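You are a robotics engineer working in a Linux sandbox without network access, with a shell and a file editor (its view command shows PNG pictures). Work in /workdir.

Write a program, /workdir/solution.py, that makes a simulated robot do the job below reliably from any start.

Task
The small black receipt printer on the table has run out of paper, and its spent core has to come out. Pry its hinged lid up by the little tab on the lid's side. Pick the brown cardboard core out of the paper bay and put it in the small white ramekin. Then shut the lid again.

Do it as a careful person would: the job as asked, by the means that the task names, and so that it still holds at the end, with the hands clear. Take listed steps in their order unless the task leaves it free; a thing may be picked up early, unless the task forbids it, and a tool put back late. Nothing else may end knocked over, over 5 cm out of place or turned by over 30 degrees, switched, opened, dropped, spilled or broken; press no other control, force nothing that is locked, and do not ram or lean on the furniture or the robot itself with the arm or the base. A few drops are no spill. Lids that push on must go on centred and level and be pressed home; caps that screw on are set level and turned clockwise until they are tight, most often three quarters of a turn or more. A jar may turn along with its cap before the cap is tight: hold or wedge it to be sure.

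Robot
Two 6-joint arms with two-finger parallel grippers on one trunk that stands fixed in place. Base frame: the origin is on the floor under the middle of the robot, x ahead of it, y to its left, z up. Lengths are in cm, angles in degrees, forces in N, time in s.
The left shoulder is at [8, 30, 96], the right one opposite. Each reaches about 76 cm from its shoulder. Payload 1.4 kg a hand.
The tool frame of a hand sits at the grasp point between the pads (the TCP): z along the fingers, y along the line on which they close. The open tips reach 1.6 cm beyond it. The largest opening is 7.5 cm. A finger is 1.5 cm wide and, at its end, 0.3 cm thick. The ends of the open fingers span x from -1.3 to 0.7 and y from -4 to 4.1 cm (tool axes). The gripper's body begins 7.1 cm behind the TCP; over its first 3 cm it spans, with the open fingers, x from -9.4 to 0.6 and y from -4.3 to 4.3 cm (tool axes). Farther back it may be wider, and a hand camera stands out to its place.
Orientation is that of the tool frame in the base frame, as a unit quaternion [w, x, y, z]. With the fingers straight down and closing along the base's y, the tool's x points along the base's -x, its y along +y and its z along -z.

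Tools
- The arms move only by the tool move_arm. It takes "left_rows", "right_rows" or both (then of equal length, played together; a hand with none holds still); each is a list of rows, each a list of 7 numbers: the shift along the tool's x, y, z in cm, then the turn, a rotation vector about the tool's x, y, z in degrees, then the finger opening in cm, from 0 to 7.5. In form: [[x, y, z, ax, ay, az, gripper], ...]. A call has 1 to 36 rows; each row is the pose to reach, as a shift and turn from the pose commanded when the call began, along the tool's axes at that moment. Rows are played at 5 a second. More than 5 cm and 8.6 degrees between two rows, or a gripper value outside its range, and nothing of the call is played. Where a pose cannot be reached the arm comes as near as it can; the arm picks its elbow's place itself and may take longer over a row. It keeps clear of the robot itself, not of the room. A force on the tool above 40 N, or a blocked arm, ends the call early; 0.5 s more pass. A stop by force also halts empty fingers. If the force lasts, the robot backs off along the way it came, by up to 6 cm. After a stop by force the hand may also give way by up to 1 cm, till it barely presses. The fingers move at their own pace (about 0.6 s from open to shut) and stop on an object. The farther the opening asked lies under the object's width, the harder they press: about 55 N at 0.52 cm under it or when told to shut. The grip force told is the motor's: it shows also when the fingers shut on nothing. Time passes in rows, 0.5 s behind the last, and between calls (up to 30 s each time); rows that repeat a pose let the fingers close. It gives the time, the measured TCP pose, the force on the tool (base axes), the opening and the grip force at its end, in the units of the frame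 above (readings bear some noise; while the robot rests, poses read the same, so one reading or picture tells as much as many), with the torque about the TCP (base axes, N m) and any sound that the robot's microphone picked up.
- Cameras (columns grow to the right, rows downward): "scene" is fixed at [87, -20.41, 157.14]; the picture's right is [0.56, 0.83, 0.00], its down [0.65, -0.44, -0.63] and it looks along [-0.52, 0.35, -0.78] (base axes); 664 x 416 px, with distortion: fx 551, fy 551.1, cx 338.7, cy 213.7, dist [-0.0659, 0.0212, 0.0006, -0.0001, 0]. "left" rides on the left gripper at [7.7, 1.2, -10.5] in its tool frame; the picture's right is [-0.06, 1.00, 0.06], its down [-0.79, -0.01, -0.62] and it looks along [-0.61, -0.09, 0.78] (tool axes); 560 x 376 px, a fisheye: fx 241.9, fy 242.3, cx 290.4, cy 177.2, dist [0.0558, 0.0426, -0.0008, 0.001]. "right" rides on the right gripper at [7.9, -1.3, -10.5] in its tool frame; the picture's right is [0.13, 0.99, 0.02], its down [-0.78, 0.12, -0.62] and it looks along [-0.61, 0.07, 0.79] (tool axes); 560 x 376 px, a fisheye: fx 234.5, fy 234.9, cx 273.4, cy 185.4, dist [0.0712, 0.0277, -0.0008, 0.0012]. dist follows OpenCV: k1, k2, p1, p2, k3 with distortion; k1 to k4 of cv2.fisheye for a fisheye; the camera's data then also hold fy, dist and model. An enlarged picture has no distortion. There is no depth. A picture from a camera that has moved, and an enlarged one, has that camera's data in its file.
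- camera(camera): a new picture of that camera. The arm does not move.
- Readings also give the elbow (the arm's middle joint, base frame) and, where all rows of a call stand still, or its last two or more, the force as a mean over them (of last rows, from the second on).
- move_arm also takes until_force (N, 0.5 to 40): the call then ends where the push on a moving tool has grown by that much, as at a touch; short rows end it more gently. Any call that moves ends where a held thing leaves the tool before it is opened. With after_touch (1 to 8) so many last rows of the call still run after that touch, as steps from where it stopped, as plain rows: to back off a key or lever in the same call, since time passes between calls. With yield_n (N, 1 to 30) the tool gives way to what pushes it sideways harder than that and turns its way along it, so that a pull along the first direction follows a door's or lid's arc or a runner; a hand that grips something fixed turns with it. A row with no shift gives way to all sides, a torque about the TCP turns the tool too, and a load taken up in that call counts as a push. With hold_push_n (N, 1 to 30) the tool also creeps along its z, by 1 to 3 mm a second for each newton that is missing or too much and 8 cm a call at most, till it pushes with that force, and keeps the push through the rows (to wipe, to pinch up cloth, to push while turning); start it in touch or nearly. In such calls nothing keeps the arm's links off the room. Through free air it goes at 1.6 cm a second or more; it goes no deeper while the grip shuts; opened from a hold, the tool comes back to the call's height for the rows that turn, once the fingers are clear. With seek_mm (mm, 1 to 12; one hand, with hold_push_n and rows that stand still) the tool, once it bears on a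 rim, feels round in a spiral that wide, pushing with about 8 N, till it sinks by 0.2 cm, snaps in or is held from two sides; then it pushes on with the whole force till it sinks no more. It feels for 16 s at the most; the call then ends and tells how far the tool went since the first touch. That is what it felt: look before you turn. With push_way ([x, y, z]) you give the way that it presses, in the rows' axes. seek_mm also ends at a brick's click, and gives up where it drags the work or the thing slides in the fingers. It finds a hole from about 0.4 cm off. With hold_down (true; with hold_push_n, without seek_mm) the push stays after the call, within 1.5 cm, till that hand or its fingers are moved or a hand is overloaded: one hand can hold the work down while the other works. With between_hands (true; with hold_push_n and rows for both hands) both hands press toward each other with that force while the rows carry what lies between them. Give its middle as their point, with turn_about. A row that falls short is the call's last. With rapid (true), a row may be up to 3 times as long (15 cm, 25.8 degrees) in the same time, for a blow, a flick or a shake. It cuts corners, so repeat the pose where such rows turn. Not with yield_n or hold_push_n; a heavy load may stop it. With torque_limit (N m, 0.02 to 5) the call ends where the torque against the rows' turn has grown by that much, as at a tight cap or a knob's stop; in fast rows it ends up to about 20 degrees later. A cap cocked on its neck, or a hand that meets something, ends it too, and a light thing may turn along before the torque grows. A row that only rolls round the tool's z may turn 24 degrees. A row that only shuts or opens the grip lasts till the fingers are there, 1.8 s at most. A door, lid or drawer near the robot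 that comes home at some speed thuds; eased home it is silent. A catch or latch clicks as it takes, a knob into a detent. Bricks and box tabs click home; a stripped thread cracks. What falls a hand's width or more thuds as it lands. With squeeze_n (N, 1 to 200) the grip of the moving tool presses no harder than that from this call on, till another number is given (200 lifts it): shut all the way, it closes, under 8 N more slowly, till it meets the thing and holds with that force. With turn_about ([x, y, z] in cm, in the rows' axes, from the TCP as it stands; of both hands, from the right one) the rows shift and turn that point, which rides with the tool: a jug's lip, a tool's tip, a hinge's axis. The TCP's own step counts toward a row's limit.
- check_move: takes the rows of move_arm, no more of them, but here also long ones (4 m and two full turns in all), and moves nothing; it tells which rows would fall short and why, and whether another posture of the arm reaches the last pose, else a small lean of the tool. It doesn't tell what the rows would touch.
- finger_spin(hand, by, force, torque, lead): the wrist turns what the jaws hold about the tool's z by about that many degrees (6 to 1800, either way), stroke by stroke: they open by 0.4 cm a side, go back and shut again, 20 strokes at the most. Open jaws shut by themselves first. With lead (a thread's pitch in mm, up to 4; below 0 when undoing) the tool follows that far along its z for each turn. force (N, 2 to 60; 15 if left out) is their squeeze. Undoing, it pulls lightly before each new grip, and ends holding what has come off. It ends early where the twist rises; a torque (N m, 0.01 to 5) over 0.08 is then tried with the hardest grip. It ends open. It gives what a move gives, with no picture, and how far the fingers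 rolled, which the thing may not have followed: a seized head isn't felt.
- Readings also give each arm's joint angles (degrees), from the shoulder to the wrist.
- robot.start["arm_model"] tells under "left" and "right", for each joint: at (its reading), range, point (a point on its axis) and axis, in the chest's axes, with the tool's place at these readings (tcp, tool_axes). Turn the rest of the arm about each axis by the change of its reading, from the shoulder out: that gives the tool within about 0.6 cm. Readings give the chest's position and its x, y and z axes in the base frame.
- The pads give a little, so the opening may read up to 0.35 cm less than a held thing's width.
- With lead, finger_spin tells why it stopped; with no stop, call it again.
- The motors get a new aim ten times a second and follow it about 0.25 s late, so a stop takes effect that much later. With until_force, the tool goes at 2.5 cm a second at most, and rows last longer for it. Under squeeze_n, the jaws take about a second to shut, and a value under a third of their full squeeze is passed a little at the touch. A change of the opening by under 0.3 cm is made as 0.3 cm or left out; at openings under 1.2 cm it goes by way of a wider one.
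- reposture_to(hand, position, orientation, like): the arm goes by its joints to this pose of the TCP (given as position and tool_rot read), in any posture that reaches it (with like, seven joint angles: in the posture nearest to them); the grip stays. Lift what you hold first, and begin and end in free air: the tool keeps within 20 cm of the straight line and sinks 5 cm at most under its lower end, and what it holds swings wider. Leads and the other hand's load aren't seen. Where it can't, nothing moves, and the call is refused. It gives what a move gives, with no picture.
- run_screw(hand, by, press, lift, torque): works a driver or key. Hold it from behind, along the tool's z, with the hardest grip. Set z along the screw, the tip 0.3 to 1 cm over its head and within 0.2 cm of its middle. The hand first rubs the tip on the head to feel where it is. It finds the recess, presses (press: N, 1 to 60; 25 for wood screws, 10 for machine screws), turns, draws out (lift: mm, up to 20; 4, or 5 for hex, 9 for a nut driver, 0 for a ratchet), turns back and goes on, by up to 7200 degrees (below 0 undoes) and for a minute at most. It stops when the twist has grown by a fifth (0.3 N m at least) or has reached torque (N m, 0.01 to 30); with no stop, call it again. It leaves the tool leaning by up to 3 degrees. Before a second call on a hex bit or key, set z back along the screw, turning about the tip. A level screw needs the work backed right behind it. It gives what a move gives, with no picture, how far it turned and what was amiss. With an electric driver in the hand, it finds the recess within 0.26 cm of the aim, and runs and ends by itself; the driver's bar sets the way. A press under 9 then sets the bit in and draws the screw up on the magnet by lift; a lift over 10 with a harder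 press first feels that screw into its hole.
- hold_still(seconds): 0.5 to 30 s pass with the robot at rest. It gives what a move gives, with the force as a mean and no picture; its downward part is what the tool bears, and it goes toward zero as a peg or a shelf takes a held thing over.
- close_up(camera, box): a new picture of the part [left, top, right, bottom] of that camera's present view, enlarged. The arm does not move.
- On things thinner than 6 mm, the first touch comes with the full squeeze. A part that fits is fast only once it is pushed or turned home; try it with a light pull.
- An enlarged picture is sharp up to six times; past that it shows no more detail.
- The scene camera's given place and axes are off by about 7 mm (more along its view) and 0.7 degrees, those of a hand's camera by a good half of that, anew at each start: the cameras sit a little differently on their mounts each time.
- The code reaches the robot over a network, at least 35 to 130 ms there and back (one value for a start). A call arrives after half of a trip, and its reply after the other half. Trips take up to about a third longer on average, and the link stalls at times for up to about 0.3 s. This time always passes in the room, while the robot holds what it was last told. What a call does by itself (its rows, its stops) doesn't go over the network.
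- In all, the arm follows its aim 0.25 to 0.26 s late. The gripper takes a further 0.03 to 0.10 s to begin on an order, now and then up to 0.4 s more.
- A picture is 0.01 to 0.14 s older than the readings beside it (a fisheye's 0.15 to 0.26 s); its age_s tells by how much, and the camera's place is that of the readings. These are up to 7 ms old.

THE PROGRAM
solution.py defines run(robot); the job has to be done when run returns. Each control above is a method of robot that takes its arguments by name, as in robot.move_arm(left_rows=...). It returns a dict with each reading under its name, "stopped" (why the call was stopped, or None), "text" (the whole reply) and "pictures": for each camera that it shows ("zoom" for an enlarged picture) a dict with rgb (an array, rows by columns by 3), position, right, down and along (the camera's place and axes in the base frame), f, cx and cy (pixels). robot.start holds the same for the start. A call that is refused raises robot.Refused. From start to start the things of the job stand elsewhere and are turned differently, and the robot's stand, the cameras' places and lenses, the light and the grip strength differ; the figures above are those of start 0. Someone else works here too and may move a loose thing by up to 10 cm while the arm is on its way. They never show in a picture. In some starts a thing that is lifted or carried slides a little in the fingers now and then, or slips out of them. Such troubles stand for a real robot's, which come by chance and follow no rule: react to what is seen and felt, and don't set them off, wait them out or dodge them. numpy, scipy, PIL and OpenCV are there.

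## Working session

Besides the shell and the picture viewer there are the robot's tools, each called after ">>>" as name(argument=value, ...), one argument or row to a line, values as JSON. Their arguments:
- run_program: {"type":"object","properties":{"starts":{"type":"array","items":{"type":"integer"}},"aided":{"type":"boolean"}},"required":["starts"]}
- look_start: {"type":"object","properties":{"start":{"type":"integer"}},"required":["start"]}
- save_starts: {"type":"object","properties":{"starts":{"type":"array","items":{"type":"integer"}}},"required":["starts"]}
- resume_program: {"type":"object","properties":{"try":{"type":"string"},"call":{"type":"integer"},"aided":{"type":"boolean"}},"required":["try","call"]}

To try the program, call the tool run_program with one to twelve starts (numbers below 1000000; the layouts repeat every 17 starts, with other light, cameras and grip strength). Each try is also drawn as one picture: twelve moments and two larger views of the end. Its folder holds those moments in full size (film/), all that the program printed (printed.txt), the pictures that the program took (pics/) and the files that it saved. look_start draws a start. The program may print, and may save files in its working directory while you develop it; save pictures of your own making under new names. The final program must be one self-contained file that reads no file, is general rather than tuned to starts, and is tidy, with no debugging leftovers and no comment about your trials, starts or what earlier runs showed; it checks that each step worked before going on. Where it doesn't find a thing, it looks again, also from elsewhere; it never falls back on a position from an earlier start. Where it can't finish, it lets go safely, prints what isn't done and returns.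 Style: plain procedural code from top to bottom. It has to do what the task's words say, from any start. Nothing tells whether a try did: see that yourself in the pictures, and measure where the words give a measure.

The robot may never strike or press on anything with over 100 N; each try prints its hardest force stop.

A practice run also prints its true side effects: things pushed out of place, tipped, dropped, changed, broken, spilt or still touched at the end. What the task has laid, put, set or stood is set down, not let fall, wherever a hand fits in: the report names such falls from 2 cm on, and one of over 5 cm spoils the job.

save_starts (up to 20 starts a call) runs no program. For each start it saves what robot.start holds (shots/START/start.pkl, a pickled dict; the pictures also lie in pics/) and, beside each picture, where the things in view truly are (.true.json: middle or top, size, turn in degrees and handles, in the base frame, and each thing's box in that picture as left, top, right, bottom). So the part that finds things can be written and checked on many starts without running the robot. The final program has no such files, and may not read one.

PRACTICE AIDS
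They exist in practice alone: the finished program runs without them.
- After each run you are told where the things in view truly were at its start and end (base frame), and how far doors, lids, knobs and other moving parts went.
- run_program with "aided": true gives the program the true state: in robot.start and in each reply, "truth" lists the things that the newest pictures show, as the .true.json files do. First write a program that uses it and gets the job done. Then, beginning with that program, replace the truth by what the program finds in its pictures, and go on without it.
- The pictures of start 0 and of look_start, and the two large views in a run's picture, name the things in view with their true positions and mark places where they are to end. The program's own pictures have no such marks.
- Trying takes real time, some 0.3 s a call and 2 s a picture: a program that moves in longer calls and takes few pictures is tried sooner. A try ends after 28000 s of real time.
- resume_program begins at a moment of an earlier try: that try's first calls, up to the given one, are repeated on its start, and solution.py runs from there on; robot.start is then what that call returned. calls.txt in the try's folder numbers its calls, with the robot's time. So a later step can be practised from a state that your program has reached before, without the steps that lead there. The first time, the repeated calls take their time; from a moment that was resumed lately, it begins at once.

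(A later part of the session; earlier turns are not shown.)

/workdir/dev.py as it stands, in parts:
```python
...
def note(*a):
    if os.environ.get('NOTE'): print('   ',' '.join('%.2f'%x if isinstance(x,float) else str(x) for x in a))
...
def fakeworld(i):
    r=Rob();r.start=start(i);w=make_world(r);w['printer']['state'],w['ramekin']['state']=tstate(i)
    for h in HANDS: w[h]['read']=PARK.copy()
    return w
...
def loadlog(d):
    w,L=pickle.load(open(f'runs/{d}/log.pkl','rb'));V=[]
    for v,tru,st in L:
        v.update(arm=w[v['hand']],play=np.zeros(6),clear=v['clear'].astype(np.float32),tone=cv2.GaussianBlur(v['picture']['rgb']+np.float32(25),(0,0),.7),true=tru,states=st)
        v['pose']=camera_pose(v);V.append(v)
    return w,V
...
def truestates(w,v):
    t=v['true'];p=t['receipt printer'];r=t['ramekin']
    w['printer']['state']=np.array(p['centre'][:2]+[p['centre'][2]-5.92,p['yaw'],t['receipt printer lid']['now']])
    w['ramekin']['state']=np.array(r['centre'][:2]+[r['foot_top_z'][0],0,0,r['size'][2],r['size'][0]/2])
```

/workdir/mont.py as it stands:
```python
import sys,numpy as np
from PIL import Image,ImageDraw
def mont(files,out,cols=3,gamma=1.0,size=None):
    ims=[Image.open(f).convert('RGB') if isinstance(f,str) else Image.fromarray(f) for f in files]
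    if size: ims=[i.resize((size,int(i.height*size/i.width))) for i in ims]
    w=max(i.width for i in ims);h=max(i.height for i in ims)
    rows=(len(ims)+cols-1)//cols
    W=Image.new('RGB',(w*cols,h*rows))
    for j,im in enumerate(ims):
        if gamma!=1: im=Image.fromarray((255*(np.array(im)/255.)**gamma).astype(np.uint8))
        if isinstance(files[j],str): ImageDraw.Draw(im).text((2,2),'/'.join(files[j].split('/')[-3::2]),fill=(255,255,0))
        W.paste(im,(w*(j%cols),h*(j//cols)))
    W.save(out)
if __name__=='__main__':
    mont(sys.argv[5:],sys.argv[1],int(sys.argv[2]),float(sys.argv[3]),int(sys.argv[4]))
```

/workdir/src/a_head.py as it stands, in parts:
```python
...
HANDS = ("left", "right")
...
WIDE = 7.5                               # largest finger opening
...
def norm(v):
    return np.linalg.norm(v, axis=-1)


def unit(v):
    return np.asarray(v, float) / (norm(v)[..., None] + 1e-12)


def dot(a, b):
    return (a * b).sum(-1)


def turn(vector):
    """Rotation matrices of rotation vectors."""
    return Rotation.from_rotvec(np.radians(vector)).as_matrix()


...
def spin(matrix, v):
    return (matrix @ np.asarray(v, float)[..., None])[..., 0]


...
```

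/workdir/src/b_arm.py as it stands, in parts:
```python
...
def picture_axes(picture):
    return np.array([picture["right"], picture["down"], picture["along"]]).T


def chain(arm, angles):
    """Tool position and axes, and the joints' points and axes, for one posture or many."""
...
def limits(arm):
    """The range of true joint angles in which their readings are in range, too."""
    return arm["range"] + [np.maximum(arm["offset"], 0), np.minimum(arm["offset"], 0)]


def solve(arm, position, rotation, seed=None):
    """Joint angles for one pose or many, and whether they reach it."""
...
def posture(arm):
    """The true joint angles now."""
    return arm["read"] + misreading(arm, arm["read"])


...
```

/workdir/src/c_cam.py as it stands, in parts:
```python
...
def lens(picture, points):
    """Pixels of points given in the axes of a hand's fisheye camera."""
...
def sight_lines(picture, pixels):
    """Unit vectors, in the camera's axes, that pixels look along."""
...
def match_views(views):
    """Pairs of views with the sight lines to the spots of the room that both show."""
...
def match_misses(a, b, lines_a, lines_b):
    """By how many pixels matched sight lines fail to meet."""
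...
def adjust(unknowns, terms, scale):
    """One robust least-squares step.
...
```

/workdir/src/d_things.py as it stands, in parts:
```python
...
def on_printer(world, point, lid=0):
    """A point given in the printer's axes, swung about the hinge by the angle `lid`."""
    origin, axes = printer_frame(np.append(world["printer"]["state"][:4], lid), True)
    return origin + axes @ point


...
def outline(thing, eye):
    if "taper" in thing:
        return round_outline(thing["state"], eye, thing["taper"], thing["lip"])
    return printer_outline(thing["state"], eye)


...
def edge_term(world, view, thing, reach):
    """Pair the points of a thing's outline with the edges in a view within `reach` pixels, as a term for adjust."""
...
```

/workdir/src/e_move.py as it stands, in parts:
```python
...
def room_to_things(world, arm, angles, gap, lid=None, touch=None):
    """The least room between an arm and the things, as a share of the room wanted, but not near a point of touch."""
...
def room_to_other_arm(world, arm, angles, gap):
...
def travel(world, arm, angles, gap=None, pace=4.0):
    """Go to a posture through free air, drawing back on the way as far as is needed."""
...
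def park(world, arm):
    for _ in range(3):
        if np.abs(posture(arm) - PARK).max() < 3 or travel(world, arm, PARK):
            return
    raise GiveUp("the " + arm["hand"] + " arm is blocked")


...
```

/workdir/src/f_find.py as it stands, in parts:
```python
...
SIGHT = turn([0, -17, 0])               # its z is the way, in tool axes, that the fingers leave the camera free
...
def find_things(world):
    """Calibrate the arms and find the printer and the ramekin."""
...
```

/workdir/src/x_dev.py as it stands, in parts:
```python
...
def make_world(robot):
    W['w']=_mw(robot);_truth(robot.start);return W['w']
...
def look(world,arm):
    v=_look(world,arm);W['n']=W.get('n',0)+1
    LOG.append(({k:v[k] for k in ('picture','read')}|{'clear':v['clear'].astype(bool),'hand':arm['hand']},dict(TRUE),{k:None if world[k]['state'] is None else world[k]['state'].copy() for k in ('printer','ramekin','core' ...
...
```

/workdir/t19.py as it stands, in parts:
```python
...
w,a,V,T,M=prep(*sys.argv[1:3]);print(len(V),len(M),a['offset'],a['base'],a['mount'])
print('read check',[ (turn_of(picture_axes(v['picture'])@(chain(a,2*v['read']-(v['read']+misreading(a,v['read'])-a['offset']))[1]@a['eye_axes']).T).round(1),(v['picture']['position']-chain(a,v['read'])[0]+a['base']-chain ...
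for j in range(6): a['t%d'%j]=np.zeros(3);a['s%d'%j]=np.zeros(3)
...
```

```bash
cd /workdir && cat src/g_job.py src/x_dev.py; cat dev.py mk.sh sv.py
```

```text
# ---------------------------------------------------------------- opening the lid

HOOK = np.array([0.5, 3.78, 1.45])       # the corner of an open finger that goes under the tab
TIPS = np.array([0.3, 0.0, 1.6])         # the fingertips of a nearly shut hand
GRIP = np.array([-0.2, 0.0, 0.95])       # where the core's axis passes between the pads
NARROW = 1.5                             # finger opening for pressing
AROUND = 4.4                             # finger opening round the core
CARRY = 14                               # height of the carried core above the table
HARDEST = 30                             # N, for prying and pressing


def pressing_ways(arm, point):
    """Tool rotations for leaning on a point from above, with their costs."""
    ways = combine(range(-45, 46, 15), range(25, 86, 10), range(-90, 91, 45))
    return aim(ways + [bearing(point - arm["points"][0]), 0, 0]), (((ways - [0, 75, 0]) / [90, 40, 200]) ** 2).sum(1)


def plan_prying(world):
    """Postures of the left hand beside and under the tab, and of the right hand above and on the front block."""
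    left, right = world["arms"]
    ways = combine(range(20, 86, 5), range(0, 26, 5), [-90])
    stages = [stage(on_printer(world, [-10, -2.5, 9.9]), HOOK, WIDE),
              stage(on_printer(world, [-6.3, -0.3, 9.9]), HOOK, WIDE, lift=HARDEST)]
    costs = (((ways - [45, 0, -90]) / 30) ** 2).sum(1)
    prying, = best_plan([plan(world, left, aim(ways + [world["printer"]["state"][3], 0, 0]), costs, stages)],
                        "reach the tab")
    left["sweep"] = prying[1] + np.linspace(0, strain(left, prying[1], HOOK, HARDEST * UP), 5)
    plans = []
    for x in (-3, 0.5):
        spot = on_printer(world, [x, -6.2, BLOCKS[0, 1, 2]])
        stages = [stage(spot + 4 * UP, TIPS, NARROW), stage(spot, TIPS, NARROW, 15),
                  stage(spot, TIPS, NARROW, 40, -HARDEST)]
        rotations, costs = pressing_ways(right, spot)
        plans.append(plan(world, right, rotations, costs + (x > 0), stages))
    left["sweep"] = []
    holding, = best_plan(plans, "hold the printer down")
    return prying, holding


def pry_lid(world):
    """Hold the printer down with the right hand and lift the tab with the left, harder and harder, till it gives."""
    left, right = world["arms"]
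    inward = printer_frame(world["printer"]["state"])[1][:, 0]
    prying, holding = plan_prying(world)
    if not (travel(world, left, prying[0], WIDE) and travel(world, right, holding[0], NARROW)):
        return
    if has_moved(world, world["arms"], world["printer"]):
        return
    if settle(world, left, prying[1]) and settle(world, right, holding[1]):
        holder_rest, hold = right["read"], 4
        push(world, right, holder_rest, TIPS, -hold * UP)
        step_aside(world, left, 0.9 * UP)
        rest, level = left["read"], tool_point(left, HOOK)[2]
        for force in range(2, HARDEST + 1, 2):
            if tool_point(right, TIPS)[2] < level - 1:
                break
            if hold < min(force + 4, HARDEST):
                hold = min(force + 10, HARDEST)
                push(world, right, holder_rest, TIPS, -hold * UP)
            pushed = push(world, left, rest, HOOK, force * UP + inward)
            world["catch"] = force
            if not pushed or tool_point(left, HOOK)[2] > level + 3:
                break
        note("pried", world["catch"], hold, tool_point(left, HOOK)[2] - level, tool_point(right, TIPS)[2] - level)
        if tool_point(left, HOOK)[2] < level + 3:
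            drive(world, left, [rest], pace=2)
        step_aside(world, left, -5 * inward)
        drive(world, right, [holder_rest], pace=2)
    else:
        go(world, left, prying[0], pace=1)
    go(world, right, holding[0])


def swing_lid(world):
    """Bring the freed lid upright by its tab."""
    arm, (yaw, lid) = world["left"], world["printer"]["state"][3:]
    ways = combine(range(20, 111, 5), range(-20, 21, 10), (-90, -75))
    path = [(-9.5, 9.8, lid), (-6.4, 9.8, lid), *[(-6.4, 10.9, a) for a in np.linspace(lid, 91, 6)], (-10, 8, 91)]
    stages = [stage(on_printer(world, [x, -0.5, z], angle), HOOK, WIDE, angle) for x, z, angle in path]
    costs = (((ways - [50, 0, -90]) / [40, 25, 40]) ** 2).sum(1)
    postures, = best_plan([plan(world, arm, aim(ways + [yaw, 0, 0]), costs, stages, 25)], "swing the lid up")
    if travel(world, arm, postures[0], WIDE) and not has_moved(world, [arm], world["printer"]):
        go(world, arm, postures[2:] if settle(world, arm, postures[1]) else postures[0], pace=1)


def clear_hands(world):
    for arm in world["arms"]:
        park(world, arm)


def open_lid(world):
    for attempt in range(8):
        lid = world["printer"]["state"][4]
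        if lid > 84 - attempt:
            return
        if lid < 5:
            pry_lid(world)
        else:
            swing_lid(world)
        clear_hands(world)
        inspect(world)
    raise GiveUp("the lid does not come up")


# ---------------------------------------------------------------- moving the core

def ways_round(axis, slant, skew=0):
    """Tool rotations all round the core's axis, with the fingers at a slant to it and closing across it, or askew."""
    rounds = turn(combine([0], [0], range(0, 360, 8))) @ turn([skew, 0, 0]) @ aim([0, 90 - slant, 0])
    return aim([bearing(axis), -np.degrees(np.arcsin(axis[2])), 0]) @ rounds


def descent(arm, points, high):
    """Stages that bring the grip down to a point. Higher up the arm reaches less far, so they curve toward it."""
    back = unit((arm["points"][0] - points) * [1, 1, 0])
    return [stage(points + rise * UP + rise ** 2 / 40 * back, GRIP, AROUND) for rise in (high, 5, 0)]


def plan_setting(world, arm, slant, grip_height):
    """Postures high above, just above and in the ramekin. The core is to stand, or else to lean on the rim."""
    length, radius = world["core"]["size"]
    floor = world["ramekin"]["state"][:3] + FLOOR * UP
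    best = HOPELESS, None
    for elevation, cost in ((90, 0), (81, 1), (70, 4), (55, 5), (40, 6)):
        if cost < best[0]:
            axes = aim(combine(range(0, 360, 45) if elevation < 90 else [0], [-elevation], [0]))[:, :, 2]
            rotations = np.concatenate([ways_round(unit(axis), slant) for axis in axes])
            feet = floor - length / 2 * axes * [1, 1, 0] + radius * norm(axes[0, :2]) * UP
            points = np.repeat(feet + grip_height * axes, len(rotations) // len(axes), 0)
            stages = descent(arm, points, CARRY - FLOOR)
            best = min(best, plan(world, arm, rotations, cost, stages), key=lambda item: item[0])
    return best


def core_balls(world, slant, grip_height):
    """Balls that cover the held core, in tool axes."""
    length, radius = world["core"]["size"]
    axis = UP @ aim([0, 90 - slant, 0])
    return [(*GRIP + (level - grip_height) * axis, radius, 0.5) for level in np.linspace(radius, length - radius, 6)]


def plan_taking(world):
    """The hand and the grip that do best both for taking the core and for setting it down, and the postures."""
    state, length = world["core"]["state"], world["core"]["size"][0]
    ends, slants, depths = [(state[:3], unit(state[3:6]))], (35, 40, 45, 28, 20, 10, 0), (2.8, 1.8)
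    if state[5] < 0.8 * length:
        ends.append((state[:3] + state[3:6], -unit(state[3:6])))
        slants, depths = range(-105, 106, 15), (length / 2, 1.8)
    high = max(world["printer"]["state"][2] + CARRY - state[2], 6)
    plans = [(HOPELESS,)]
    for skew, depth, slant, (foot, axis), arm in itertools.product((0, -20, 20), depths, slants, ends, world["arms"]):
        rotations, cost = ways_round(axis, slant, skew), abs(skew) / 10 + 0.5 * (depth < 2)
        rotations = rotations[(rotations[:, 2, 2] < -0.6) & (np.abs(rotations[:, 2, 1]) < 0.4)]
        if len(rotations) and cost < plans[-1][0]:
            cost, postures = plan(world, arm, rotations, cost, descent(arm, foot + (length - depth) * axis, high))
            if cost < plans[-1][0]:
                cost += plan_setting(world, arm, slant, length - depth)[0]
            if cost < plans[-1][0]:
                plans.append((cost, arm, slant, length - depth, postures))
    return best_plan(plans, "take the core")


def holds_core(world, arm):
    return world["reply"][arm["hand"] + "_finger_gap"] > 1.2


def set_core_down(world, arm, slant, grip_height):
    """Carry the core to the ramekin, looking whether that is still there, and set it on its floor."""
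    for _ in range(4):
        (high, above, inside), = best_plan([plan_setting(world, arm, slant, grip_height)], "set the core down")
        arrived = travel(world, arm, high, pace=2) and holds_core(world, arm) and settle(world, arm, above)
        if arrived and holds_core(world, arm) and not has_moved(world, [arm], world["ramekin"]):
            settle(world, arm, inside)
            note("set", tool_point(arm, GRIP) - chain(arm, inside)[0] - chain(arm, inside)[1] @ GRIP)
            push(world, arm, arm["read"], GRIP, -0.7 * UP)
            drive(world, arm, [arm["read"]], gap=AROUND, dwell=3)
            go(world, arm, [above, high], pace=1.5)
            return
        if not holds_core(world, arm):
            return
        go(world, arm, high, pace=2, dwell=1)
        views = [look(world, arm)]
        for vantage in FROM_SIDE[::-1]:
            views.append(look_at(world, world[OTHER[arm["hand"]]], world["ramekin"]["state"][:3] + 4 * UP, *vantage))
            if relocate(world, views):
                break
    raise GiveUp("the ramekin cannot be reached")


def carry_core(world):
    """Take the core and bring it to the ramekin. Returns where it is likely to be after that."""
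    core = world["core"]
    core["size"] = norm(core["state"][3:6]), core["state"][6]
    top = core["state"][:3] + core["state"][3:6]
    arm, slant, grip_height, (high, above, around) = plan_taking(world)
    note("take", arm["hand"], slant, grip_height, around)
    arrived = travel(world, arm, high, AROUND) and settle(world, arm, above)
    if arrived and not has_moved(world, [arm], core) and settle(world, arm, around):
        drive(world, arm, [arm["command"]], gap=0, dwell=6, squeeze_n=8)
        note("grip", world["reply"][arm["hand"] + "_finger_gap"], world["reply"][arm["hand"] + "_finger_force"])
        if holds_core(world, arm):
            core["state"], arm["load"] = None, core_balls(world, slant, grip_height)
            go(world, arm, [above, high], pace=1.5)
            if holds_core(world, arm):
                set_core_down(world, arm, slant, grip_height)
            arm["load"] = []
            return np.append(tool_point(arm, GRIP)[:2], top[2])
        drive(world, arm, [arm["command"]], gap=AROUND, dwell=2)
    go(world, arm, [above, high], pace=1.5)
    return top


def core_in_ramekin(world):
    core, ramekin = world["core"]["state"], world["ramekin"]["state"]
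    lowest = core[2] + min(core[5], 0)
    return norm(core[:2] + core[3:5] / 2 - ramekin[:2]) < ramekin[6] - 1 and lowest < ramekin[2] + ramekin[5] - 1


def move_core(world):
    find_core(world, on_printer(world, [0, 3, 10.5]))
    for _ in range(6):
        place = carry_core(world)
        clear_hands(world)
        find_core(world, place)
        if core_in_ramekin(world):
            return
    raise GiveUp("the core does not get into the ramekin")


# ---------------------------------------------------------------- shutting the lid

def plan_shutting(world):
    """Postures that hook the fingers over the lid's free edge, draw it down and end on top of it, and their arm."""
    lid = world["printer"]["state"][4]
    ways = combine(range(-30, 31, 15), range(15, 71, 5), (-25, 0, 25))
    costs = (((ways - [0, 60, 0]) / [90, 25, 40]) ** 2).sum(1)
    plans = []
    for arm in world["arms"]:
        spot = [-2.5 * SIDE[arm["hand"]], -0.8, 11.9]
        arc = [on_printer(world, spot, angle) for angle in np.linspace(lid + 8, 0, 2 + int(lid / 18))]
        stages = [stage(arc[0] + 3.5 * UP, TIPS, NARROW)] + [stage(point, TIPS, NARROW, 0) for point in arc[:-1]]
        stages.append(stage(arc[-1], TIPS, NARROW, 0, -HARDEST))
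        plans.append((*plan(world, arm, aim(ways + [bearing(arc[0] - arm["points"][0]), 0, 0]), costs, stages, 25), arm))
    return best_plan(plans, "shut the lid")


def shut_lid(world):
    force = world["catch"] + 4
    for _ in range(5):
        postures, arm = plan_shutting(world)
        note("shut", arm["hand"], postures[1], postures[-1])
        if travel(world, arm, postures[0], NARROW) and not has_moved(world, [arm], world["printer"]):
            if go(world, arm, postures[1:], pace=1):
                rest = arm["command"]
                note("down", tool_point(arm, TIPS) - on_printer(world, [0, 0, 0]))
                push(world, arm, rest, TIPS, -4 * UP)
                note("down", tool_point(arm, TIPS) - on_printer(world, [0, 0, 0]))
                if abs(tool_point(arm, TIPS)[2] - on_printer(world, BLOCKS[2, 1])[2]) < 1.5:
                    push(world, arm, rest, TIPS, -min(force, HARDEST) * UP)
                    note("down", tool_point(arm, TIPS) - on_printer(world, [0, 0, 0]))
                    force += 8
                drive(world, arm, [rest], pace=2)
            step_aside(world, arm, 5 * UP)
        clear_hands(world)
        inspect(world)
        if world["printer"]["state"][4] < 1.5:
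            return
    raise GiveUp("the lid does not stay shut")


# ---------------------------------------------------------------- the job

def make_world(robot):
    """All that is known of the robot and the things. tint weighs the colours so that a thing stands out."""
    world = {hand: read_arm(robot.start, hand) for hand in HANDS}
    world.update(robot=robot, reply=robot.start, arms=[world[hand] for hand in HANDS], catch=12,
                 printer={"state": None, "tint": (-0.33, -0.33, -0.33), "glare": 0.8, "height spread": 2},
                 ramekin={"state": None, "tint": (0.33, 0.33, 0.33), "glare": 0.3, "taper": 0.9, "lip": 0.4},
                 core={"state": None, "tint": (1, 0, -0.8), "glare": 0, "taper": 1, "lip": 0, "size": (7.7, 1.1)})
    return world


def let_go(world):
    pass


def run(robot):
    world = make_world(robot)
    steps = [(find_things, "find the printer and the ramekin"), (open_lid, "open the lid"),
             (move_core, "put the core in the ramekin"), (shut_lid, "shut the lid")]
    for number, (step, _) in enumerate(steps):
        try:
            step(world)
        except (GiveUp, robot.Refused) as trouble:
            let_go(world)
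            print(f"Stopped: {trouble}. Not done: " + ", ".join(words for _, words in steps[number:]) + ".")
            return
    print("Done: the core is in the ramekin and the lid is shut.")


# ---- development only
import pickle,time,os
np.set_printoptions(precision=2,suppress=True,linewidth=200)
W={};LOG=[];TRUE={};T0=time.process_time()
def _truth(r):
    for t in r.get('truth',[]) if isinstance(r.get('truth'),list) else []: TRUE[t['name']]=t
def _ts():
    p=TRUE.get('receipt printer',{});c=TRUE.get('spent roll core',{})
    return 'P%s %s L%s R%s C%s %s'%(p.get('centre'),p.get('yaw'),TRUE.get('receipt printer lid',{}).get('now'),TRUE.get('ramekin',{}).get('centre'),c.get('centre'),c.get('tilt')) if TRUE else ''
def note(*a):
    s=' '.join('%.2f'%x if isinstance(x,float) else str(x) for x in a)
    if 'w' not in W: return print('   ',s) if os.environ.get('NOTE') else None
    open('notes.txt','a').write('%5.1f c%d v%d cpu%3.0f %s | %s\n'%(W['w']['reply']['clock'],W.get('n',0),len(LOG),time.process_time()-T0,s,_ts()))
_mw=make_world
def make_world(robot):
    W['w']=_mw(robot);_truth(robot.start);return W['w']
_tr=take_reply
def take_reply(world,reply):
    _tr(world,reply);_truth(reply);W['n']=W.get('n',0)+1
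    ex=[l for l in reply['text'].split('\n') if not l.startswith(('left_','right_','clock','chest','truth')) and 'allow a turn' not in l]
    if ex or reply['stopped']: note('!!',reply['stopped'],ex)
_look=look
def look(world,arm):
    v=_look(world,arm);W['n']=W.get('n',0)+1
    LOG.append(({k:v[k] for k in ('picture','read')}|{'clear':v['clear'].astype(bool),'hand':arm['hand']},dict(TRUE),{k:None if world[k]['state'] is None else world[k]['state'].copy() for k in ('printer','ramekin','core')}));return v
_run=run
def run(robot):
    try: _run(robot)
    finally:
        w=W['w'];note('end',w['left']['offset'],w['right']['offset'])
        pickle.dump(({k:v for k,v in w.items() if k!='robot'},LOG),open('log.pkl','wb'))
import pickle,sys,time,glob,os
from tr import *
from mont import mont
for f in sorted(glob.glob('/workdir/src/[a-w]_*.py')): exec(compile(open(f).read(),f,'exec'))
np.set_printoptions(precision=2,suppress=True,linewidth=220)
def note(*a):
    if os.environ.get('NOTE'): print('   ',' '.join('%.2f'%x if isinstance(x,float) else str(x) for x in a))
class Rob: pass
def tstate(i):
    t=truth(i if i<35 or i in(37,41) else i%17);p=t['receipt printer'];r=t['ramekin']
    return np.array(p['centre'][:2]+[p['foot_top_z'][0],p['yaw'],0.]),np.array(r['centre'][:2]+[r['foot_top_z'][0],0,0,r['size'][2],r['size'][0]/2])
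def fakeworld(i):
    r=Rob();r.start=start(i);w=make_world(r);w['printer']['state'],w['ramekin']['state']=tstate(i)
    for h in HANDS: w[h]['read']=PARK.copy()
    return w
def hd(arm,q,yaw=0):
    r=chain(arm,q)[1];return (round(bearing(r[:,2])-yaw),round(np.degrees(np.arcsin(-r[2,2]))),round(np.degrees(np.arctan2(r[2,1],-r[2,0]))))
def draw(w,v,things,z=2,reach=None,gamma=.7,crop=None):
    im=(255*(v['picture']['rgb']/255.)**gamma*(.6+.4*v['clear'][...,None])).astype(np.uint8)
    im=cv2.resize(im,None,fx=z,fy=z,interpolation=cv2.INTER_CUBIC);A=[]
    for t in things:
        if t['state'] is None: continue
        _,P,N=trace(w,v,t)
        for p in project(v,P): cv2.circle(im,tuple(np.round((p+.5)*z-.5).astype(int).tolist()),1,(0,255,0),-1);A.append(p)
        if reach:
            for p in edge_term(w,v,t,reach)[1][4]: cv2.circle(im,tuple(np.round((p+.5)*z-.5).astype(int).tolist()),1,(255,0,0),-1)
    if crop and A:
        c=(np.min(A,0)+np.max(A,0))/2*z
        im=cv2.getRectSubPix(im,crop,tuple(np.round(c)+.5))
    return im
def loadlog(d):
    w,L=pickle.load(open(f'runs/{d}/log.pkl','rb'));V=[]
    for v,tru,st in L:
        v.update(arm=w[v['hand']],play=np.zeros(6),clear=v['clear'].astype(np.float32),tone=cv2.GaussianBlur(v['picture']['rgb']+np.float32(25),(0,0),.7),true=tru,states=st)
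        v['pose']=camera_pose(v);V.append(v)
    return w,V
def setstate(w,v):
    for k,s in v['states'].items(): w[k]['state']=None if s is None else s.copy()
def truestates(w,v):
    t=v['true'];p=t['receipt printer'];r=t['ramekin']
    w['printer']['state']=np.array(p['centre'][:2]+[p['centre'][2]-5.92,p['yaw'],t['receipt printer lid']['now']])
    w['ramekin']['state']=np.array(r['centre'][:2]+[r['foot_top_z'][0],0,0,r['size'][2],r['size'][0]/2])
cat /workdir/src/[a-w]_*.py $@ > /workdir/solution.py
"python3 sv.py run idx... : views with the outlines believed at the time"
from dev import *
ims=[]
for a in sys.argv[1:]:
    if 'start' in a: w,V=loadlog(a);continue
    k=int(a.rstrip('+'));v=V[k];setstate(w,V[min(k+2,len(V)-1)] if a.endswith('+') else v)
    im=draw(w,v,[w[k] for k in ('printer','ramekin','core')],1,gamma=.6);cv2.putText(im,a+' '+v['hand'],(4,14),0,.5,(255,255,0));ims.append(im)
mont(ims,'v/m.png',3 if len(ims)!=4 else 2)
```

```bash
cd /workdir && cat t17.py; echo ------; cat t20.py; echo -----; cat tr.py; cat runs/013_start11/notes.txt | cut -c1-220 | head -50
```

```text
from dev import *
w,V=loadlog(sys.argv[1])
for k,v in enumerate(V):
    if v['hand']!=sys.argv[2] or k in(0,8): continue
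    truestates(w,v);pr=w['printer'];ra=w['ramekin'];c0=contrast(w,[v],pr,1)[0];best=(-1,)
    for s in combine((-1,0,1),[0],[0],(-1.5,0,1.5),(-3,0,3),[0]):
        v['play']=s.copy();v['pose']=camera_pose(v);c=contrast(w,[v],pr,4)[0]+.5*contrast(w,[v],ra,4)[0]
        best=max(best,(c,list(s)))
    v['play']=np.array(best[1]);v['pose']=camera_pose(v)
    for reach in (14,10,7,5,3,2): adjust([(v,'play',0,[.5,.3,.3,1,1,1])],[edge_term(w,v,t,reach) for t in (pr,ra)],1.5*reach)
    a=v['arm'];q=v['read']+a['offset'];p0,r0=chain(a,q)[:2];p1,r1=chain(a,q+v['play'])[:2]
    print(k,q.round(),'%.2f %.2f'%(c0,contrast(w,[v],pr,1)[0]),v['play'].round(1),p1-p0,turn_of(r1@r0.T).round(1))
------
import dev,t18
from dev import *
from t18 import *
w,a,V,T,M=prep(*sys.argv[1:3]);print(len(V),len(M),a['offset'],a['base'],a['mount'])
keep={k:a[k].copy() for k in ('offset','base','mount','sag','gain','lash','len','tilt')}
for extra in (('tilt',),('tilt','sag'),('tilt','len'),('tilt','gain')):
    for k in keep: a[k]=keep[k].copy()
    U=[(a,'offset',0,[2,2,2,4,4,4]),(a,'base',0,[2]*3),(a,'mount',0,[.1,.1,.1,.4,.4,.4])]+[(a,k,0,[1]*len(a[k])) for k in extra]+[(v,'play',0,PLAY) for v in V]
    for v in V: v['pose']=camera_pose2(v)
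    for sc in (8,4,2): adjust(U,T+M,sc)
    for reach in (10,7,4,2):
        T2=[]
        for v in V:
            truestates(w,v)
            for t in (w['printer'],w['ramekin']):
                _,(_,_,eye,ch,pix,N)=edge_term(w,v,t,reach);T2.append((fixed,(v,outline(t,eye)[0][ch],pix,N)))
        adjust(U,T2+M,reach)
    P=np.array([v['play'] for v in V]);m=np.concatenate([f(*x) for f,x in M])
    print(extra,'chi %.0f'%((P/PLAY)**2).sum(),'data %.0f'%(m**2/(1+m**2)).sum(),a['offset'],a['base'],a['mount'],*[a[k] for k in extra])
    C=[]
    for v in V: truestates(w,v);C.append(contrast(w,[v],w['printer'],1)[0])
    print(np.array(C),np.mean(C))
    if extra==('tilt',):
        ims=[]
        for v in V: print((v['read']+a['offset']).round(),v['play'])
        for v in [V[k] for k in (2,5,7,14,15,16)]: truestates(w,v);ims.append(draw(w,v,[w['printer'],w['ramekin']],1))
        mont(ims,'v/m.png',3)
-----
import json,pickle,numpy as np
def truth(i):
    d={}
    for c in ('scene','left','right'):
        for t in json.load(open(f'shots/{i}/pics/000_{c}.true.json'))['things']:
            d.setdefault(t['name'],t)
    return d
def start(i): return pickle.load(open(f'shots/{i}/start.pkl','rb'))
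 38.8 c34 v16 cpu 11 printer 0.39 [ 61.67  -0.9   75.5  -48.71   0.51] | P[61.8, -0.8, 81.4] -49.0 L-0.0 R[48.2, 8.0, 77.5] CNone None
 38.8 c34 v16 cpu 14 ramekin 0.35 [48.2   8.09 75.6  -0.01  0.    3.79  3.94] | P[61.8, -0.8, 81.4] -49.0 L-0.0 R[48.2, 8.0, 77.5] CNone None
 59.2 c38 v18 cpu 14 moved? 0.28 0.19 [0. 0. 0.] | P[61.8, -0.8, 81.4] -49.0 L-0.0 R[48.2, 8.0, 77.5] CNone None
 80.5 c60 v18 cpu 14 pried 16 20 22.67 1.21 | P[61.9, -0.9, 81.4] -49.0 L57.7 R[48.2, 8.0, 77.5] CNone None
106.2 c71 v20 cpu 15 printer 0.41 [ 62.07  -0.75  75.61 -48.93  56.75] | P[61.9, -0.9, 81.4] -49.0 L57.7 R[48.2, 8.0, 77.5] C[64.1, 1.1, 80.2] 0
106.2 c71 v20 cpu 16 ramekin 0.40 [48.43  8.16 75.6   0.   -0.    3.94  3.92] | P[61.9, -0.9, 81.4] -49.0 L57.7 R[48.2, 8.0, 77.5] C[64.1, 1.1, 80.2] 0
112.2 c73 v21 cpu 16 moved? 0.23 0.26 [-1. -1.  0.] | P[61.9, -0.9, 81.4] -49.0 L57.7 R[48.2, 8.0, 77.5] C[64.1, 1.1, 80.2] 0
130.2 c80 v23 cpu 17 printer 0.39 [ 62.08  -0.75  75.6  -49.04  56.74] | P[61.9, -0.9, 81.4] -49.0 L57.7 R[48.2, 8.0, 77.5] C[64.1, 1.1, 80.2] 0
130.2 c80 v23 cpu 18 ramekin 0.42 [48.42  8.16 75.6   0.   -0.    3.95  3.92] | P[61.9, -0.9, 81.4] -49.0 L57.7 R[48.2, 8.0, 77.5] C[64.1, 1.1, 80.2] 0
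136.4 c82 v24 cpu 18 moved? 0.24 0.25 [-1. -1.  0.] | P[61.9, -0.9, 81.4] -49.0 L57.7 R[48.2, 8.0, 77.5] C[64.1, 1.1, 80.2] 0
160.9 c92 v26 cpu 19 printer 0.39 [ 62.08  -0.88  75.6  -48.79  94.32] | P[61.9, -0.9, 81.4] -49.0 L94.8 R[48.2, 8.0, 77.5] C[64.2, 1.1, 80.2] 0
160.9 c92 v26 cpu 20 ramekin 0.40 [48.3   7.83 75.6   0.    0.    3.86  3.89] | P[61.9, -0.9, 81.4] -49.0 L94.8 R[48.2, 8.0, 77.5] C[64.2, 1.1, 80.2] 0
178.2 c98 v28 cpu 21 printer 0.37 [ 61.86  -0.68  75.6  -48.82  91.25] | P[61.9, -0.9, 81.4] -49.0 L94.8 R[48.2, 8.0, 77.5] C[64.2, 1.1, 80.2] 0
178.2 c98 v28 cpu 21 ramekin 0.31 [48.07  8.28 75.6   0.   -0.    4.11  3.9 ] | P[61.9, -0.9, 81.4] -49.0 L94.8 R[48.2, 8.0, 77.5] C[64.2, 1.1, 80.2] 0
178.2 c98 v28 cpu 21 core [np.float64(0.29), np.float64(0.1)] [64.12  1.33 76.61 -0.05 -0.04  7.62  1.05] | P[61.9, -0.9, 81.4] -49.0 L94.8 R[48.2, 8.0, 77.5] C[64.2, 1.1, 80.2] 0
178.2 c98 v28 cpu 22 take left 45 5.82 [24.42 72.1  35.43 27.69 83.79 -6.86] | P[61.9, -0.9, 81.4] -49.0 L94.8 R[48.2, 8.0, 77.5] C[64.2, 1.1, 80.2] 0
189.5 c105 v29 cpu 22 moved? -0.03 0.16 [-0.5 -2.   0. ] | P[61.9, -0.9, 81.4] -49.0 L94.8 R[48.2, 8.0, 77.5] C[64.2, 1.1, 80.2] 0
212.4 c113 v31 cpu 24 printer 0.33 [ 61.98  -0.78  75.6  -48.94  89.64] | P[61.9, -0.9, 81.4] -49.0 L94.8 R[48.2, 8.0, 77.5] C[64.2, 1.1, 80.2] 0
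212.4 c113 v31 cpu 24 ramekin 0.19 [47.23  7.92 75.6   0.   -0.    3.84  3.99] | P[61.9, -0.9, 81.4] -49.0 L94.8 R[48.2, 8.0, 77.5] C[64.2, 1.1, 80.2] 0
212.4 c113 v31 cpu 24 core [np.float64(0.21), np.float64(0.08)] [63.67  0.54 76.6  -0.02  0.03  7.21  1.  ] | P[61.9, -0.9, 81.4] -49.0 L94.8 R[48.2, 8.0, 77.5] C[64.2, 1.1, 80.2] 0
231.5 c119 v33 cpu 26 printer 0.39 [ 62.03  -0.77  75.6  -48.89  90.6 ] | P[61.9, -0.9, 81.4] -49.0 L94.8 R[48.2, 8.0, 77.5] C[64.2, 1.1, 80.2] 0
231.5 c119 v33 cpu 26 ramekin 0.27 [48.25  8.2  75.6   0.    0.    3.96  3.91] | P[61.9, -0.9, 81.4] -49.0 L94.8 R[48.2, 8.0, 77.5] C[64.2, 1.1, 80.2] 0
231.5 c119 v33 cpu 36 core [np.float64(0.3), np.float64(0.07), np.float64(0.06), np.float64(0.11), np.float64(0.03), np.float64(0.05), np.float64(0.22), np.float64(0.03), np.float64(0.11)] [64.34  1.19 76.62 -0.09 -0.03 
231.5 c119 v33 cpu 38 take left 45 5.65 [24.66 72.56 35.09 27.11 84.74 -6.06] | P[61.9, -0.9, 81.4] -49.0 L94.8 R[48.2, 8.0, 77.5] C[64.2, 1.1, 80.2] 0
254.4 c126 v34 cpu 38 moved? -0.04 0.16 [-0.5 -2.   0. ] | P[61.9, -0.9, 81.4] -49.0 L94.8 R[48.2, 8.0, 77.5] C[64.2, 1.1, 80.2] 0
279.5 c135 v36 cpu 39 printer 0.30 [ 61.99  -0.75  75.6  -48.86  88.55] | P[61.9, -0.9, 81.4] -49.0 L94.8 R[48.2, 8.0, 77.5] C[64.1, 1.1, 80.2] 0
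279.5 c135 v36 cpu 39 ramekin 0.20 [47.1   7.9  75.6   0.    0.    4.15  3.94] | P[61.9, -0.9, 81.4] -49.0 L94.8 R[48.2, 8.0, 77.5] C[64.1, 1.1, 80.2] 0
279.5 c135 v36 cpu 39 core [np.float64(0.25), np.float64(0.06)] [63.42  0.4  76.59 -0.01 -0.02  7.04  1.03] | P[61.9, -0.9, 81.4] -49.0 L94.8 R[48.2, 8.0, 77.5] C[64.1, 1.1, 80.2] 0
279.5 c135 v36 cpu 42 end [-0.16  0.07  0.29 -6.21 -1.11 -0.69] [ 0.45 -0.41 -0.04  2.29  2.4   3.79] | P[61.9, -0.9, 81.4] -49.0 L94.8 R[48.2, 8.0, 77.5] C[64.1, 1.1, 80.2] 0
```

```bash
cd /workdir && cat > src/x7.py <<'EOF'

def _run(robot):
    world=make_world(robot);find_things(world)
    rng=np.random.default_rng(1)
    for arm in world['arms']:
        lo,hi=limits(arm)
        Q=rng.uniform(np.maximum(lo+5,[-40,-15,0,-40,20,-110]),np.minimum(hi-5,[55,85,130,120,160,110]),(30000,6))
        p,r=chain(arm,Q)[:2];eye=p+r@arm['eye'];to=on_printer(world,[0,0,6])-eye
        ok=(dot(unit(to),r@SIGHT[:,2])>.87)&(norm(to)<55)&(norm(to)>20)&(p[:,0]>25)&(p[:,2]<115)
        Q=Q[ok]
        Q=Q[(room_to_things(world,arm,Q,WIDE)>3.5)&(room_to_other_arm(world,arm,Q,WIDE)>3)]
        S=[Q[(Q[:,1]-Q[:,2]).argmax()]];Wt=np.array([1.5,1.5,1.5,1,.7,.5])
        while len(S)<26: S.append(Q[cdist(Q*Wt,np.array(S)*Wt).min(1).argmax()])
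        while S:
            q=S.pop(int(cdist([posture(arm)*Wt],np.array(S)*Wt).argmin()))
            ok=travel(world,arm,q,WIDE);look(world,arm);note(q,ok)
        park(world,arm)
EOF
sh mk.sh src/x_dev.py src/x7.py; python3 -c "
from dev import *
w=fakeworld(11);print(w['left']['range'],w['left']['at'],w['left']['points'],w['left']['axes'],w['right']['axes'],w['left']['tcp'])"
```

```text
[[-147.  -87.   24.  -87.   10. -117.]
 [ 172.  117.  174.   87.  170.  117.]] [ 0.28 26.23 90.56 62.71 90.06 -0.31] [[  6.    30.    91.91]
 [  8.    29.99  96.  ]
 [ 19.67  29.93 119.68]
 [ 44.24  29.81 114.  ]
 [ 48.26  29.79 106.63]
 [ 44.34  29.82 103.07]] [[ 0.    0.   -1.  ]
 [ 0.    1.    0.  ]
 [ 0.    1.    0.  ]
 [ 0.    1.    0.  ]
 [ 1.   -0.    0.01]
 [-0.01 -0.    1.  ]] [[ 0.  0.  1.]
 [ 0.  1.  0.]
 [ 0.  1.  0.]
 [ 0.  1.  0.]
 [-1.  0. -0.]
 [ 0.  0. -1.]] [40.05 29.87 89.93]
```

>>> run_program(
  starts=[11,2,9],
  aided=true,
)

```text
start 11: the program ran to its end; ended at 275 s after 156 calls; force stops 0; side effects: none; picture: runs/014_start11/film.png
truly, at the start (base frame, cm): receipt printer lid middle [64.1, 1.3, 86.5], turned to -0.0 degrees (shut 0.0, open 95.0); ramekin middle [48.2, 8.0, 77.5], turned -53.0 degrees; napkin middle [25.5, 11.9, 75.6], its own corners [[23.3, 23.2, 75.6], [15.1, 16.2, 75.6], [27.7, 1.0, 75.6], [36.0, 8.1, 75.6]], 100% lying open; receipt printer feed button middle [54.9, -7.0, 82.5], slid to -0.0 (shut 0.0, open 0.2); napkin middle [66.7, 43.8, 75.6], its own corners [[64.5, 55.1, 75.6], [56.3, 48.1, 75.6], [68.9, 32.9, 75.6], [77.2, 40.0, 75.6]], 100% lying open; receipt printer middle [61.8, -0.8, 81.4], turned -49.0 degrees; fork middle [67.7, 45.2, 75.8], turned -136.0 degrees; table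 lantern middle [77.5, 19.9, 82.2], turned -138.0 degrees
truly, at the end (base frame, cm): receipt printer lid middle [64.0, 1.2, 86.5], turned to -0.0 degrees (shut 0.0, open 95.0); ramekin middle [48.2, 8.0, 77.5], turned -53.0 degrees; napkin middle [25.5, 11.9, 75.6], its own corners [[23.3, 23.2, 75.6], [15.1, 16.2, 75.6], [27.7, 1.0, 75.6], [36.0, 8.1, 75.6]], 100% lying open; receipt printer feed button middle [54.8, -7.1, 82.5], slid to -0.0 (shut 0.0, open 0.2)
truly, parts that move: receipt printer lid turns from 0 (shut) to 95 (open) degrees: -0 at the start, -0 to -0 on the way, -0 at the end; receipt printer feed button slides from 0 (shut) to 2 (open) mm: -0 at the start, -0 to -0 on the way, -0 at the end

start 2: the program ran to its end; ended at 265 s after 150 calls; force stops 0; side effects: none; picture: runs/014_start2/film.png
truly, at the start (base frame, cm): receipt printer lid middle [61.2, -15.8, 86.2], turned to -0.0 degrees (shut 0.0, open 95.0); spent roll core middle [61.0, -15.8, 79.9], turned 177.0 degrees; ramekin middle [53.6, 7.2, 77.1], turned 140.0 degrees; napkin middle [41.0, 18.9, 75.2], its own corners [[47.3, 28.4, 75.2], [36.5, 29.2, 75.2], [35.0, 9.5, 75.2], [45.8, 8.8, 75.2]], 100% lying open; receipt printer feed button middle [48.8, -15.2, 82.1], slid to -0.0 (shut 0.0, open 0.2); receipt printer middle [58.0, -15.7, 81.1], turned -93.0 degrees; receipt printer cord middle [66.1, -25.0, 76.9]; receipt printer plug middle [68.3, -31.1, 77.4], turned 175.0 degrees; fork middle [70.3, -30.2, 75.4], turned -3.0 degrees; napkin middle [71.5, -29.9, 75.2], its own corners [[65.2, -39.5, 75.2], [76.0, -40.2, 75.2], [77.5, -20.6, 75.2], [66.7, -19.8, 75.2]], 100% lying open
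truly, at the end (base frame, cm): receipt printer lid middle [61.2, -15.8, 86.2], turned to -0.0 degrees (shut 0.0, open 95.0); ramekin middle [53.6, 7.2, 77.1], turned 140.0 degrees; receipt printer feed button middle [48.8, -15.2, 82.1], slid to -0.0 (shut 0.0, open 0.2); napkin middle [41.0, 18.9, 75.2], its own corners [[47.3, 28.4, 75.2], [36.5, 29.2, 75.2], [35.0, 9.5, 75.2], [45.8, 8.8, 75.2]], 100% lying open; receipt printer middle [58.0, -15.7, 81.1], turned -93.0 degrees; receipt printer cord middle [66.2, -25.0, 76.9]; receipt printer plug middle [68.3, -31.1, 77.4], turned 175.0 degrees
truly, parts that move: receipt printer lid turns from 0 (shut) to 95 (open) degrees: -0 at the start, -0 to -0 on the way, -0 at the end; receipt printer feed button slides from 0 (shut) to 2 (open) mm: -0 at the start, -0 to -0 on the way, -0 at the end

start 9: the program ran to its end; ended at 276 s after 153 calls; force stops 0; side effects: none; picture: runs/014_start9/film.png
truly, at the start (base frame, cm): receipt printer lid middle [60.9, -11.9, 85.0], turned to -0.0 degrees (shut 0.0, open 95.0); spent roll core middle [60.7, -12.0, 78.9], turned 176.0 degrees; ramekin middle [65.1, 9.5, 76.1], turned -1.0 degrees; napkin middle [41.1, 23.0, 74.1], its own corners [[47.6, 32.4, 74.1], [36.8, 33.3, 74.1], [35.0, 13.6, 74.1], [45.8, 12.8, 74.1]], 100% lying open; receipt printer feed button middle [48.5, -11.2, 81.0], slid to -0.0 (shut 0.0, open 0.2); receipt printer middle [57.7, -11.8, 79.9], turned -94.0 degrees; receipt printer cord middle [65.7, -21.3, 75.8]; receipt printer plug middle [67.8, -27.3, 76.2], turned 174.0 degrees; fork middle [69.8, -26.5, 74.3], turned -3.0 degrees; napkin middle [71.1, -26.2, 74.1], its own corners [[64.6, -35.7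, 74.1], [75.4, -36.6, 74.1], [77.2, -16.9, 74.1], [66.4, -16.0, 74.0]], 100% lying open
truly, at the end (base frame, cm): receipt printer lid middle [60.9, -11.9, 85.0], turned to -0.0 degrees (shut 0.0, open 95.0); ramekin middle [65.1, 9.5, 76.1], turned -1.0 degrees; napkin middle [41.1, 23.0, 74.1], its own corners [[47.6, 32.4, 74.1], [36.8, 33.3, 74.1], [35.0, 13.6, 74.1], [45.8, 12.8, 74.1]], 100% lying open; receipt printer feed button middle [48.5, -11.2, 81.0], slid to -0.0 (shut 0.0, open 0.2); receipt printer middle [57.7, -11.8, 79.9], turned -94.0 degrees; receipt printer plug middle [67.8, -27.3, 76.2], turned 174.0 degrees; receipt printer cord middle [65.7, -21.3, 75.8]
truly, parts that move: receipt printer lid turns from 0 (shut) to 95 (open) degrees: -0 at the start, -0 to -0 on the way, -0 at the end; receipt printer feed button slides from 0 (shut) to 2 (open) mm: -0 at the start, -0 to -0 on the way, -0 at the end
```

```bash
cd /workdir && export OMP_NUM_THREADS=1 OPENBLAS_NUM_THREADS=1 && cat > ba.py <<'EOF'
"python3 ba.py run : free-pose bundle adjustment -> runs/run/ba.pkl"
from dev import *
import scipy.sparse as sp,scipy.sparse.linalg as sl
from scipy.sparse.csgraph import connected_components
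w,V=loadlog(sys.argv[1]);V=[v for k,v in enumerate(V) if k not in (0,8)];truestates(w,V[0])
for v in V: v['pose0']=v['pose']
M=[(match_misses,p) for p in match_views(V) if norm(p[0]['pose'][0]-p[1]['pose'][0])>3];print(len(V),len(M))
for sc in (15,6,3): adjust([(v,'play',0,[.5]*6) for v in V],M,sc)
for reach in (7,4,2): adjust([(v,'play',0,[.7]*6) for v in V],M+[edge_term(w,v,w[t],reach) for v in V for t in('printer','ramekin')],reach)
finder=cv2.SIFT_create(2500,3,0.015,10,1.6,cv2.CV_32F,True);F=[]
for v in V:
    g=cv2.createCLAHE(2.0,(6,4)).apply(cv2.cvtColor(v['picture']['rgb'],cv2.COLOR_RGB2GRAY));s,m=finder.detectAndCompute(g,v['clear'].astype(np.uint8))
    px=np.array([k.pt for k in s]);F.append((px,sight_lines(v['picture'],px),np.sqrt(m/m.sum(1,keepdims=True))))
off=np.cumsum([0]+[len(f[0]) for f in F]);A=[];B=[]
for i,j in itertools.combinations(range(len(V)),2):
    u=1-F[i][2]@F[j][2].T;b=u.argmin(1);c=np.partition(u,1,1);g=np.flatnonzero((u.argmin(0)[b]==np.arange(len(b)))&(c[:,0]<.6*c[:,1]))
    if len(g)>8:
        g=g[np.abs(match_misses(V[i],V[j],F[i][1][g],F[j][1][b[g]]))<1.5]
        if len(g)>6:A+=list(off[i]+g);B+=list(off[j]+b[g])
n,lab=connected_components(sp.coo_matrix((np.ones(len(A)),(A,B)),(off[-1],)*2),False)
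cam=np.repeat(np.arange(len(V)),np.diff(off));PX=np.concatenate([f[0] for f in F]);LN=np.concatenate([f[1] for f in F])
k=np.bincount(lab)[lab]>=3;cam,PX,LN=cam[k],PX[k],LN[k];pt=np.unique(lab[k],return_inverse=True)[1];NP=pt.max()+1
C=np.array([v['pose'][0] for v in V]);R=np.array([v['pose'][1] for v in V])
d=spin(R[cam],LN);Q=np.eye(3)-d[:,:,None]*d[:,None];H=np.zeros((NP,3,3))+1e-7*np.eye(3);g=np.zeros((NP,3));np.add.at(H,pt,Q);np.add.at(g,pt,spin(Q,C[cam]));X=np.linalg.solve(H,g[...,None])[...,0]
hand=np.array([v['hand']=='right' for v in V])*1;pics=[V[0]['picture'],V[-1]['picture']];K=np.zeros((2,4))
def proj(c,P,dc=np.zeros(6),dk=np.zeros(4)):
    loc=np.einsum('ni,nij->nj',P-C[c]-dc[:3],R[c]@turn(dc[3:]));o=np.zeros((len(c),2))
    for h in (0,1):
        m=hand[c]==h;cc=np.array([pics[h]['cx'],pics[h]['cy']]);kk=K[h]+dk;e=lens(pics[h],loc[m])-cc;o[m]=e*(1+kk[0]/100+kk[3]/100*dot(e,e)[:,None]/240**2)+cc+kk[1:3]
    return o
def block(c,P,Wm):
    "rows for pixel residuals weighted by Wm (n,r,2)"
    p0=proj(c,P);Jc=np.stack([proj(c,P,1e-4*e)-p0 for e in np.eye(6)],-1)/1e-4;Jk=np.stack([proj(c,P,dk=1e-4*e)-p0 for e in np.eye(4)],-1)/1e-4
    return Wm@Jc,Wm@Jk
def sm(J,col0,N):
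    n,r,m=J.shape;return sp.csr_matrix((J.ravel(),(np.repeat(np.arange(n*r),m),(np.repeat(col0,r)[:,None]+np.arange(m)).ravel())),(n*r,N))
NV=len(V);N=6*NV+8+3*NP
for it in range(16):
    r=proj(cam,X[pt])-PX;s=max(.8,4/(1+it));wt=2/(1+dot(r,r)/s**2);Wm=wt[:,None,None]*np.eye(2)
    Jc,Jk=block(cam,X[pt],Wm);J1=sm(Jc,6*cam,N)+sm(Jk,6*NV+4*hand[cam],N)+sm(-Jc[...,:3],6*NV+8+3*pt,N);r1=(r*wt[:,None]).ravel()
    E=[]
    for i,v in enumerate(V):
        v['pose']=C[i],R[i]
        for t in ('printer','ramekin'):
            _,(_,_,eye,ch,pix,Nn)=edge_term(w,v,w[t],2);E.append((np.full(len(ch),i),outline(w[t],eye)[0][ch],pix,Nn))
    c,P,pix,Nn=[np.concatenate(x) for x in zip(*E)];e=dot(proj(c,P)-pix,Nn);we=.7/(1+e**2)
    Jc,Jk=block(c,P,(we[:,None]*Nn)[:,None]);J2=sm(Jc,6*c,N)+sm(Jk,6*NV+4*hand[c],N)
    J=sp.vstack([J1,J2]).tocsr();rr=np.concatenate([r1,e*we]);D=np.concatenate([np.full(6*NV,.3),np.full(8,1e8 if it<10 else .01),np.repeat(1/dot(X-C.mean(0),X-C.mean(0)),3)*30])
    Hh=(J.T@J+sp.diags(D)).tocsr();gg=J.T@rr;n0=6*NV+8
    Hp=Hh[n0:,n0:].tobsr((3,3));Hi=sp.bsr_matrix((np.linalg.inv(Hp.data),Hp.indices,Hp.indptr),Hp.shape);Bm=Hh[:n0,n0:]
    S=Hh[:n0,:n0].toarray()-(Bm@Hi@Bm.T).toarray();st=-np.linalg.solve(S,gg[:n0]-Bm@(Hi@gg[n0:]));X+=-(Hi@(gg[n0:]+Bm.T@st)).reshape(-1,3)
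    dc=st[:6*NV].reshape(-1,6);C+=dc[:,:3];R=R@turn(dc[:,3:]);K+=st[6*NV:].reshape(2,4)
    if it in(9,15):
        print(it,NP,len(r),'med px %.3f inl %.2f edge %.3f'%(np.median(norm(r)),(norm(r)<1).mean(),np.median(abs(e))),K.ravel())
    if it==9:
        sd=np.sqrt(np.diag(np.linalg.inv(S)))[:6*NV].reshape(-1,6)
        pickle.dump(({h:w[h] for h in HANDS},[(v['hand'],v['read'],C[i].copy(),R[i].copy(),sd[i],v['pose0'],(np.array(v['picture']['position']),picture_axes(v['picture']))) for i,v in enumerate(V)]),open(f'runs/{sys.argv[1]}/ba.pkl','wb'))
EOF
(python3 ba.py 014_start11 > o1.txt 2>&1 &  python3 ba.py 014_start2 > o2.txt 2>&1; wait; python3 ba.py 014_start9 >o3.txt 2>&1); cat o1.txt o2.txt o3.txt
```

```text
66 855
9 3035 15100 med px 0.301 inl 0.77 edge 0.446 [ 0. -0. -0. -0.  0. -0. -0.  0.]
15 3035 15100 med px 0.289 inl 0.77 edge 0.479 [ 0.01 -1.02 -0.8  -0.01 -0.01 -0.86 -0.55  0.  ]
66 733
9 2903 13454 med px 0.276 inl 0.80 edge 0.364 [ 0. -0. -0.  0.  0. -0. -0. -0.]
15 2903 13454 med px 0.260 inl 0.80 edge 0.366 [ 0.01 -0.95 -0.67 -0.04 -0.01 -0.93 -0.65 -0.04]
66 827
9 2992 14818 med px 0.278 inl 0.78 edge 0.440 [ 0. -0. -0.  0.  0. -0. -0. -0.]
15 2992 14818 med px 0.270 inl 0.79 edge 0.431 [-0.01 -0.91 -0.7  -0.04 -0.02 -0.84 -0.51 -0.05]
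```

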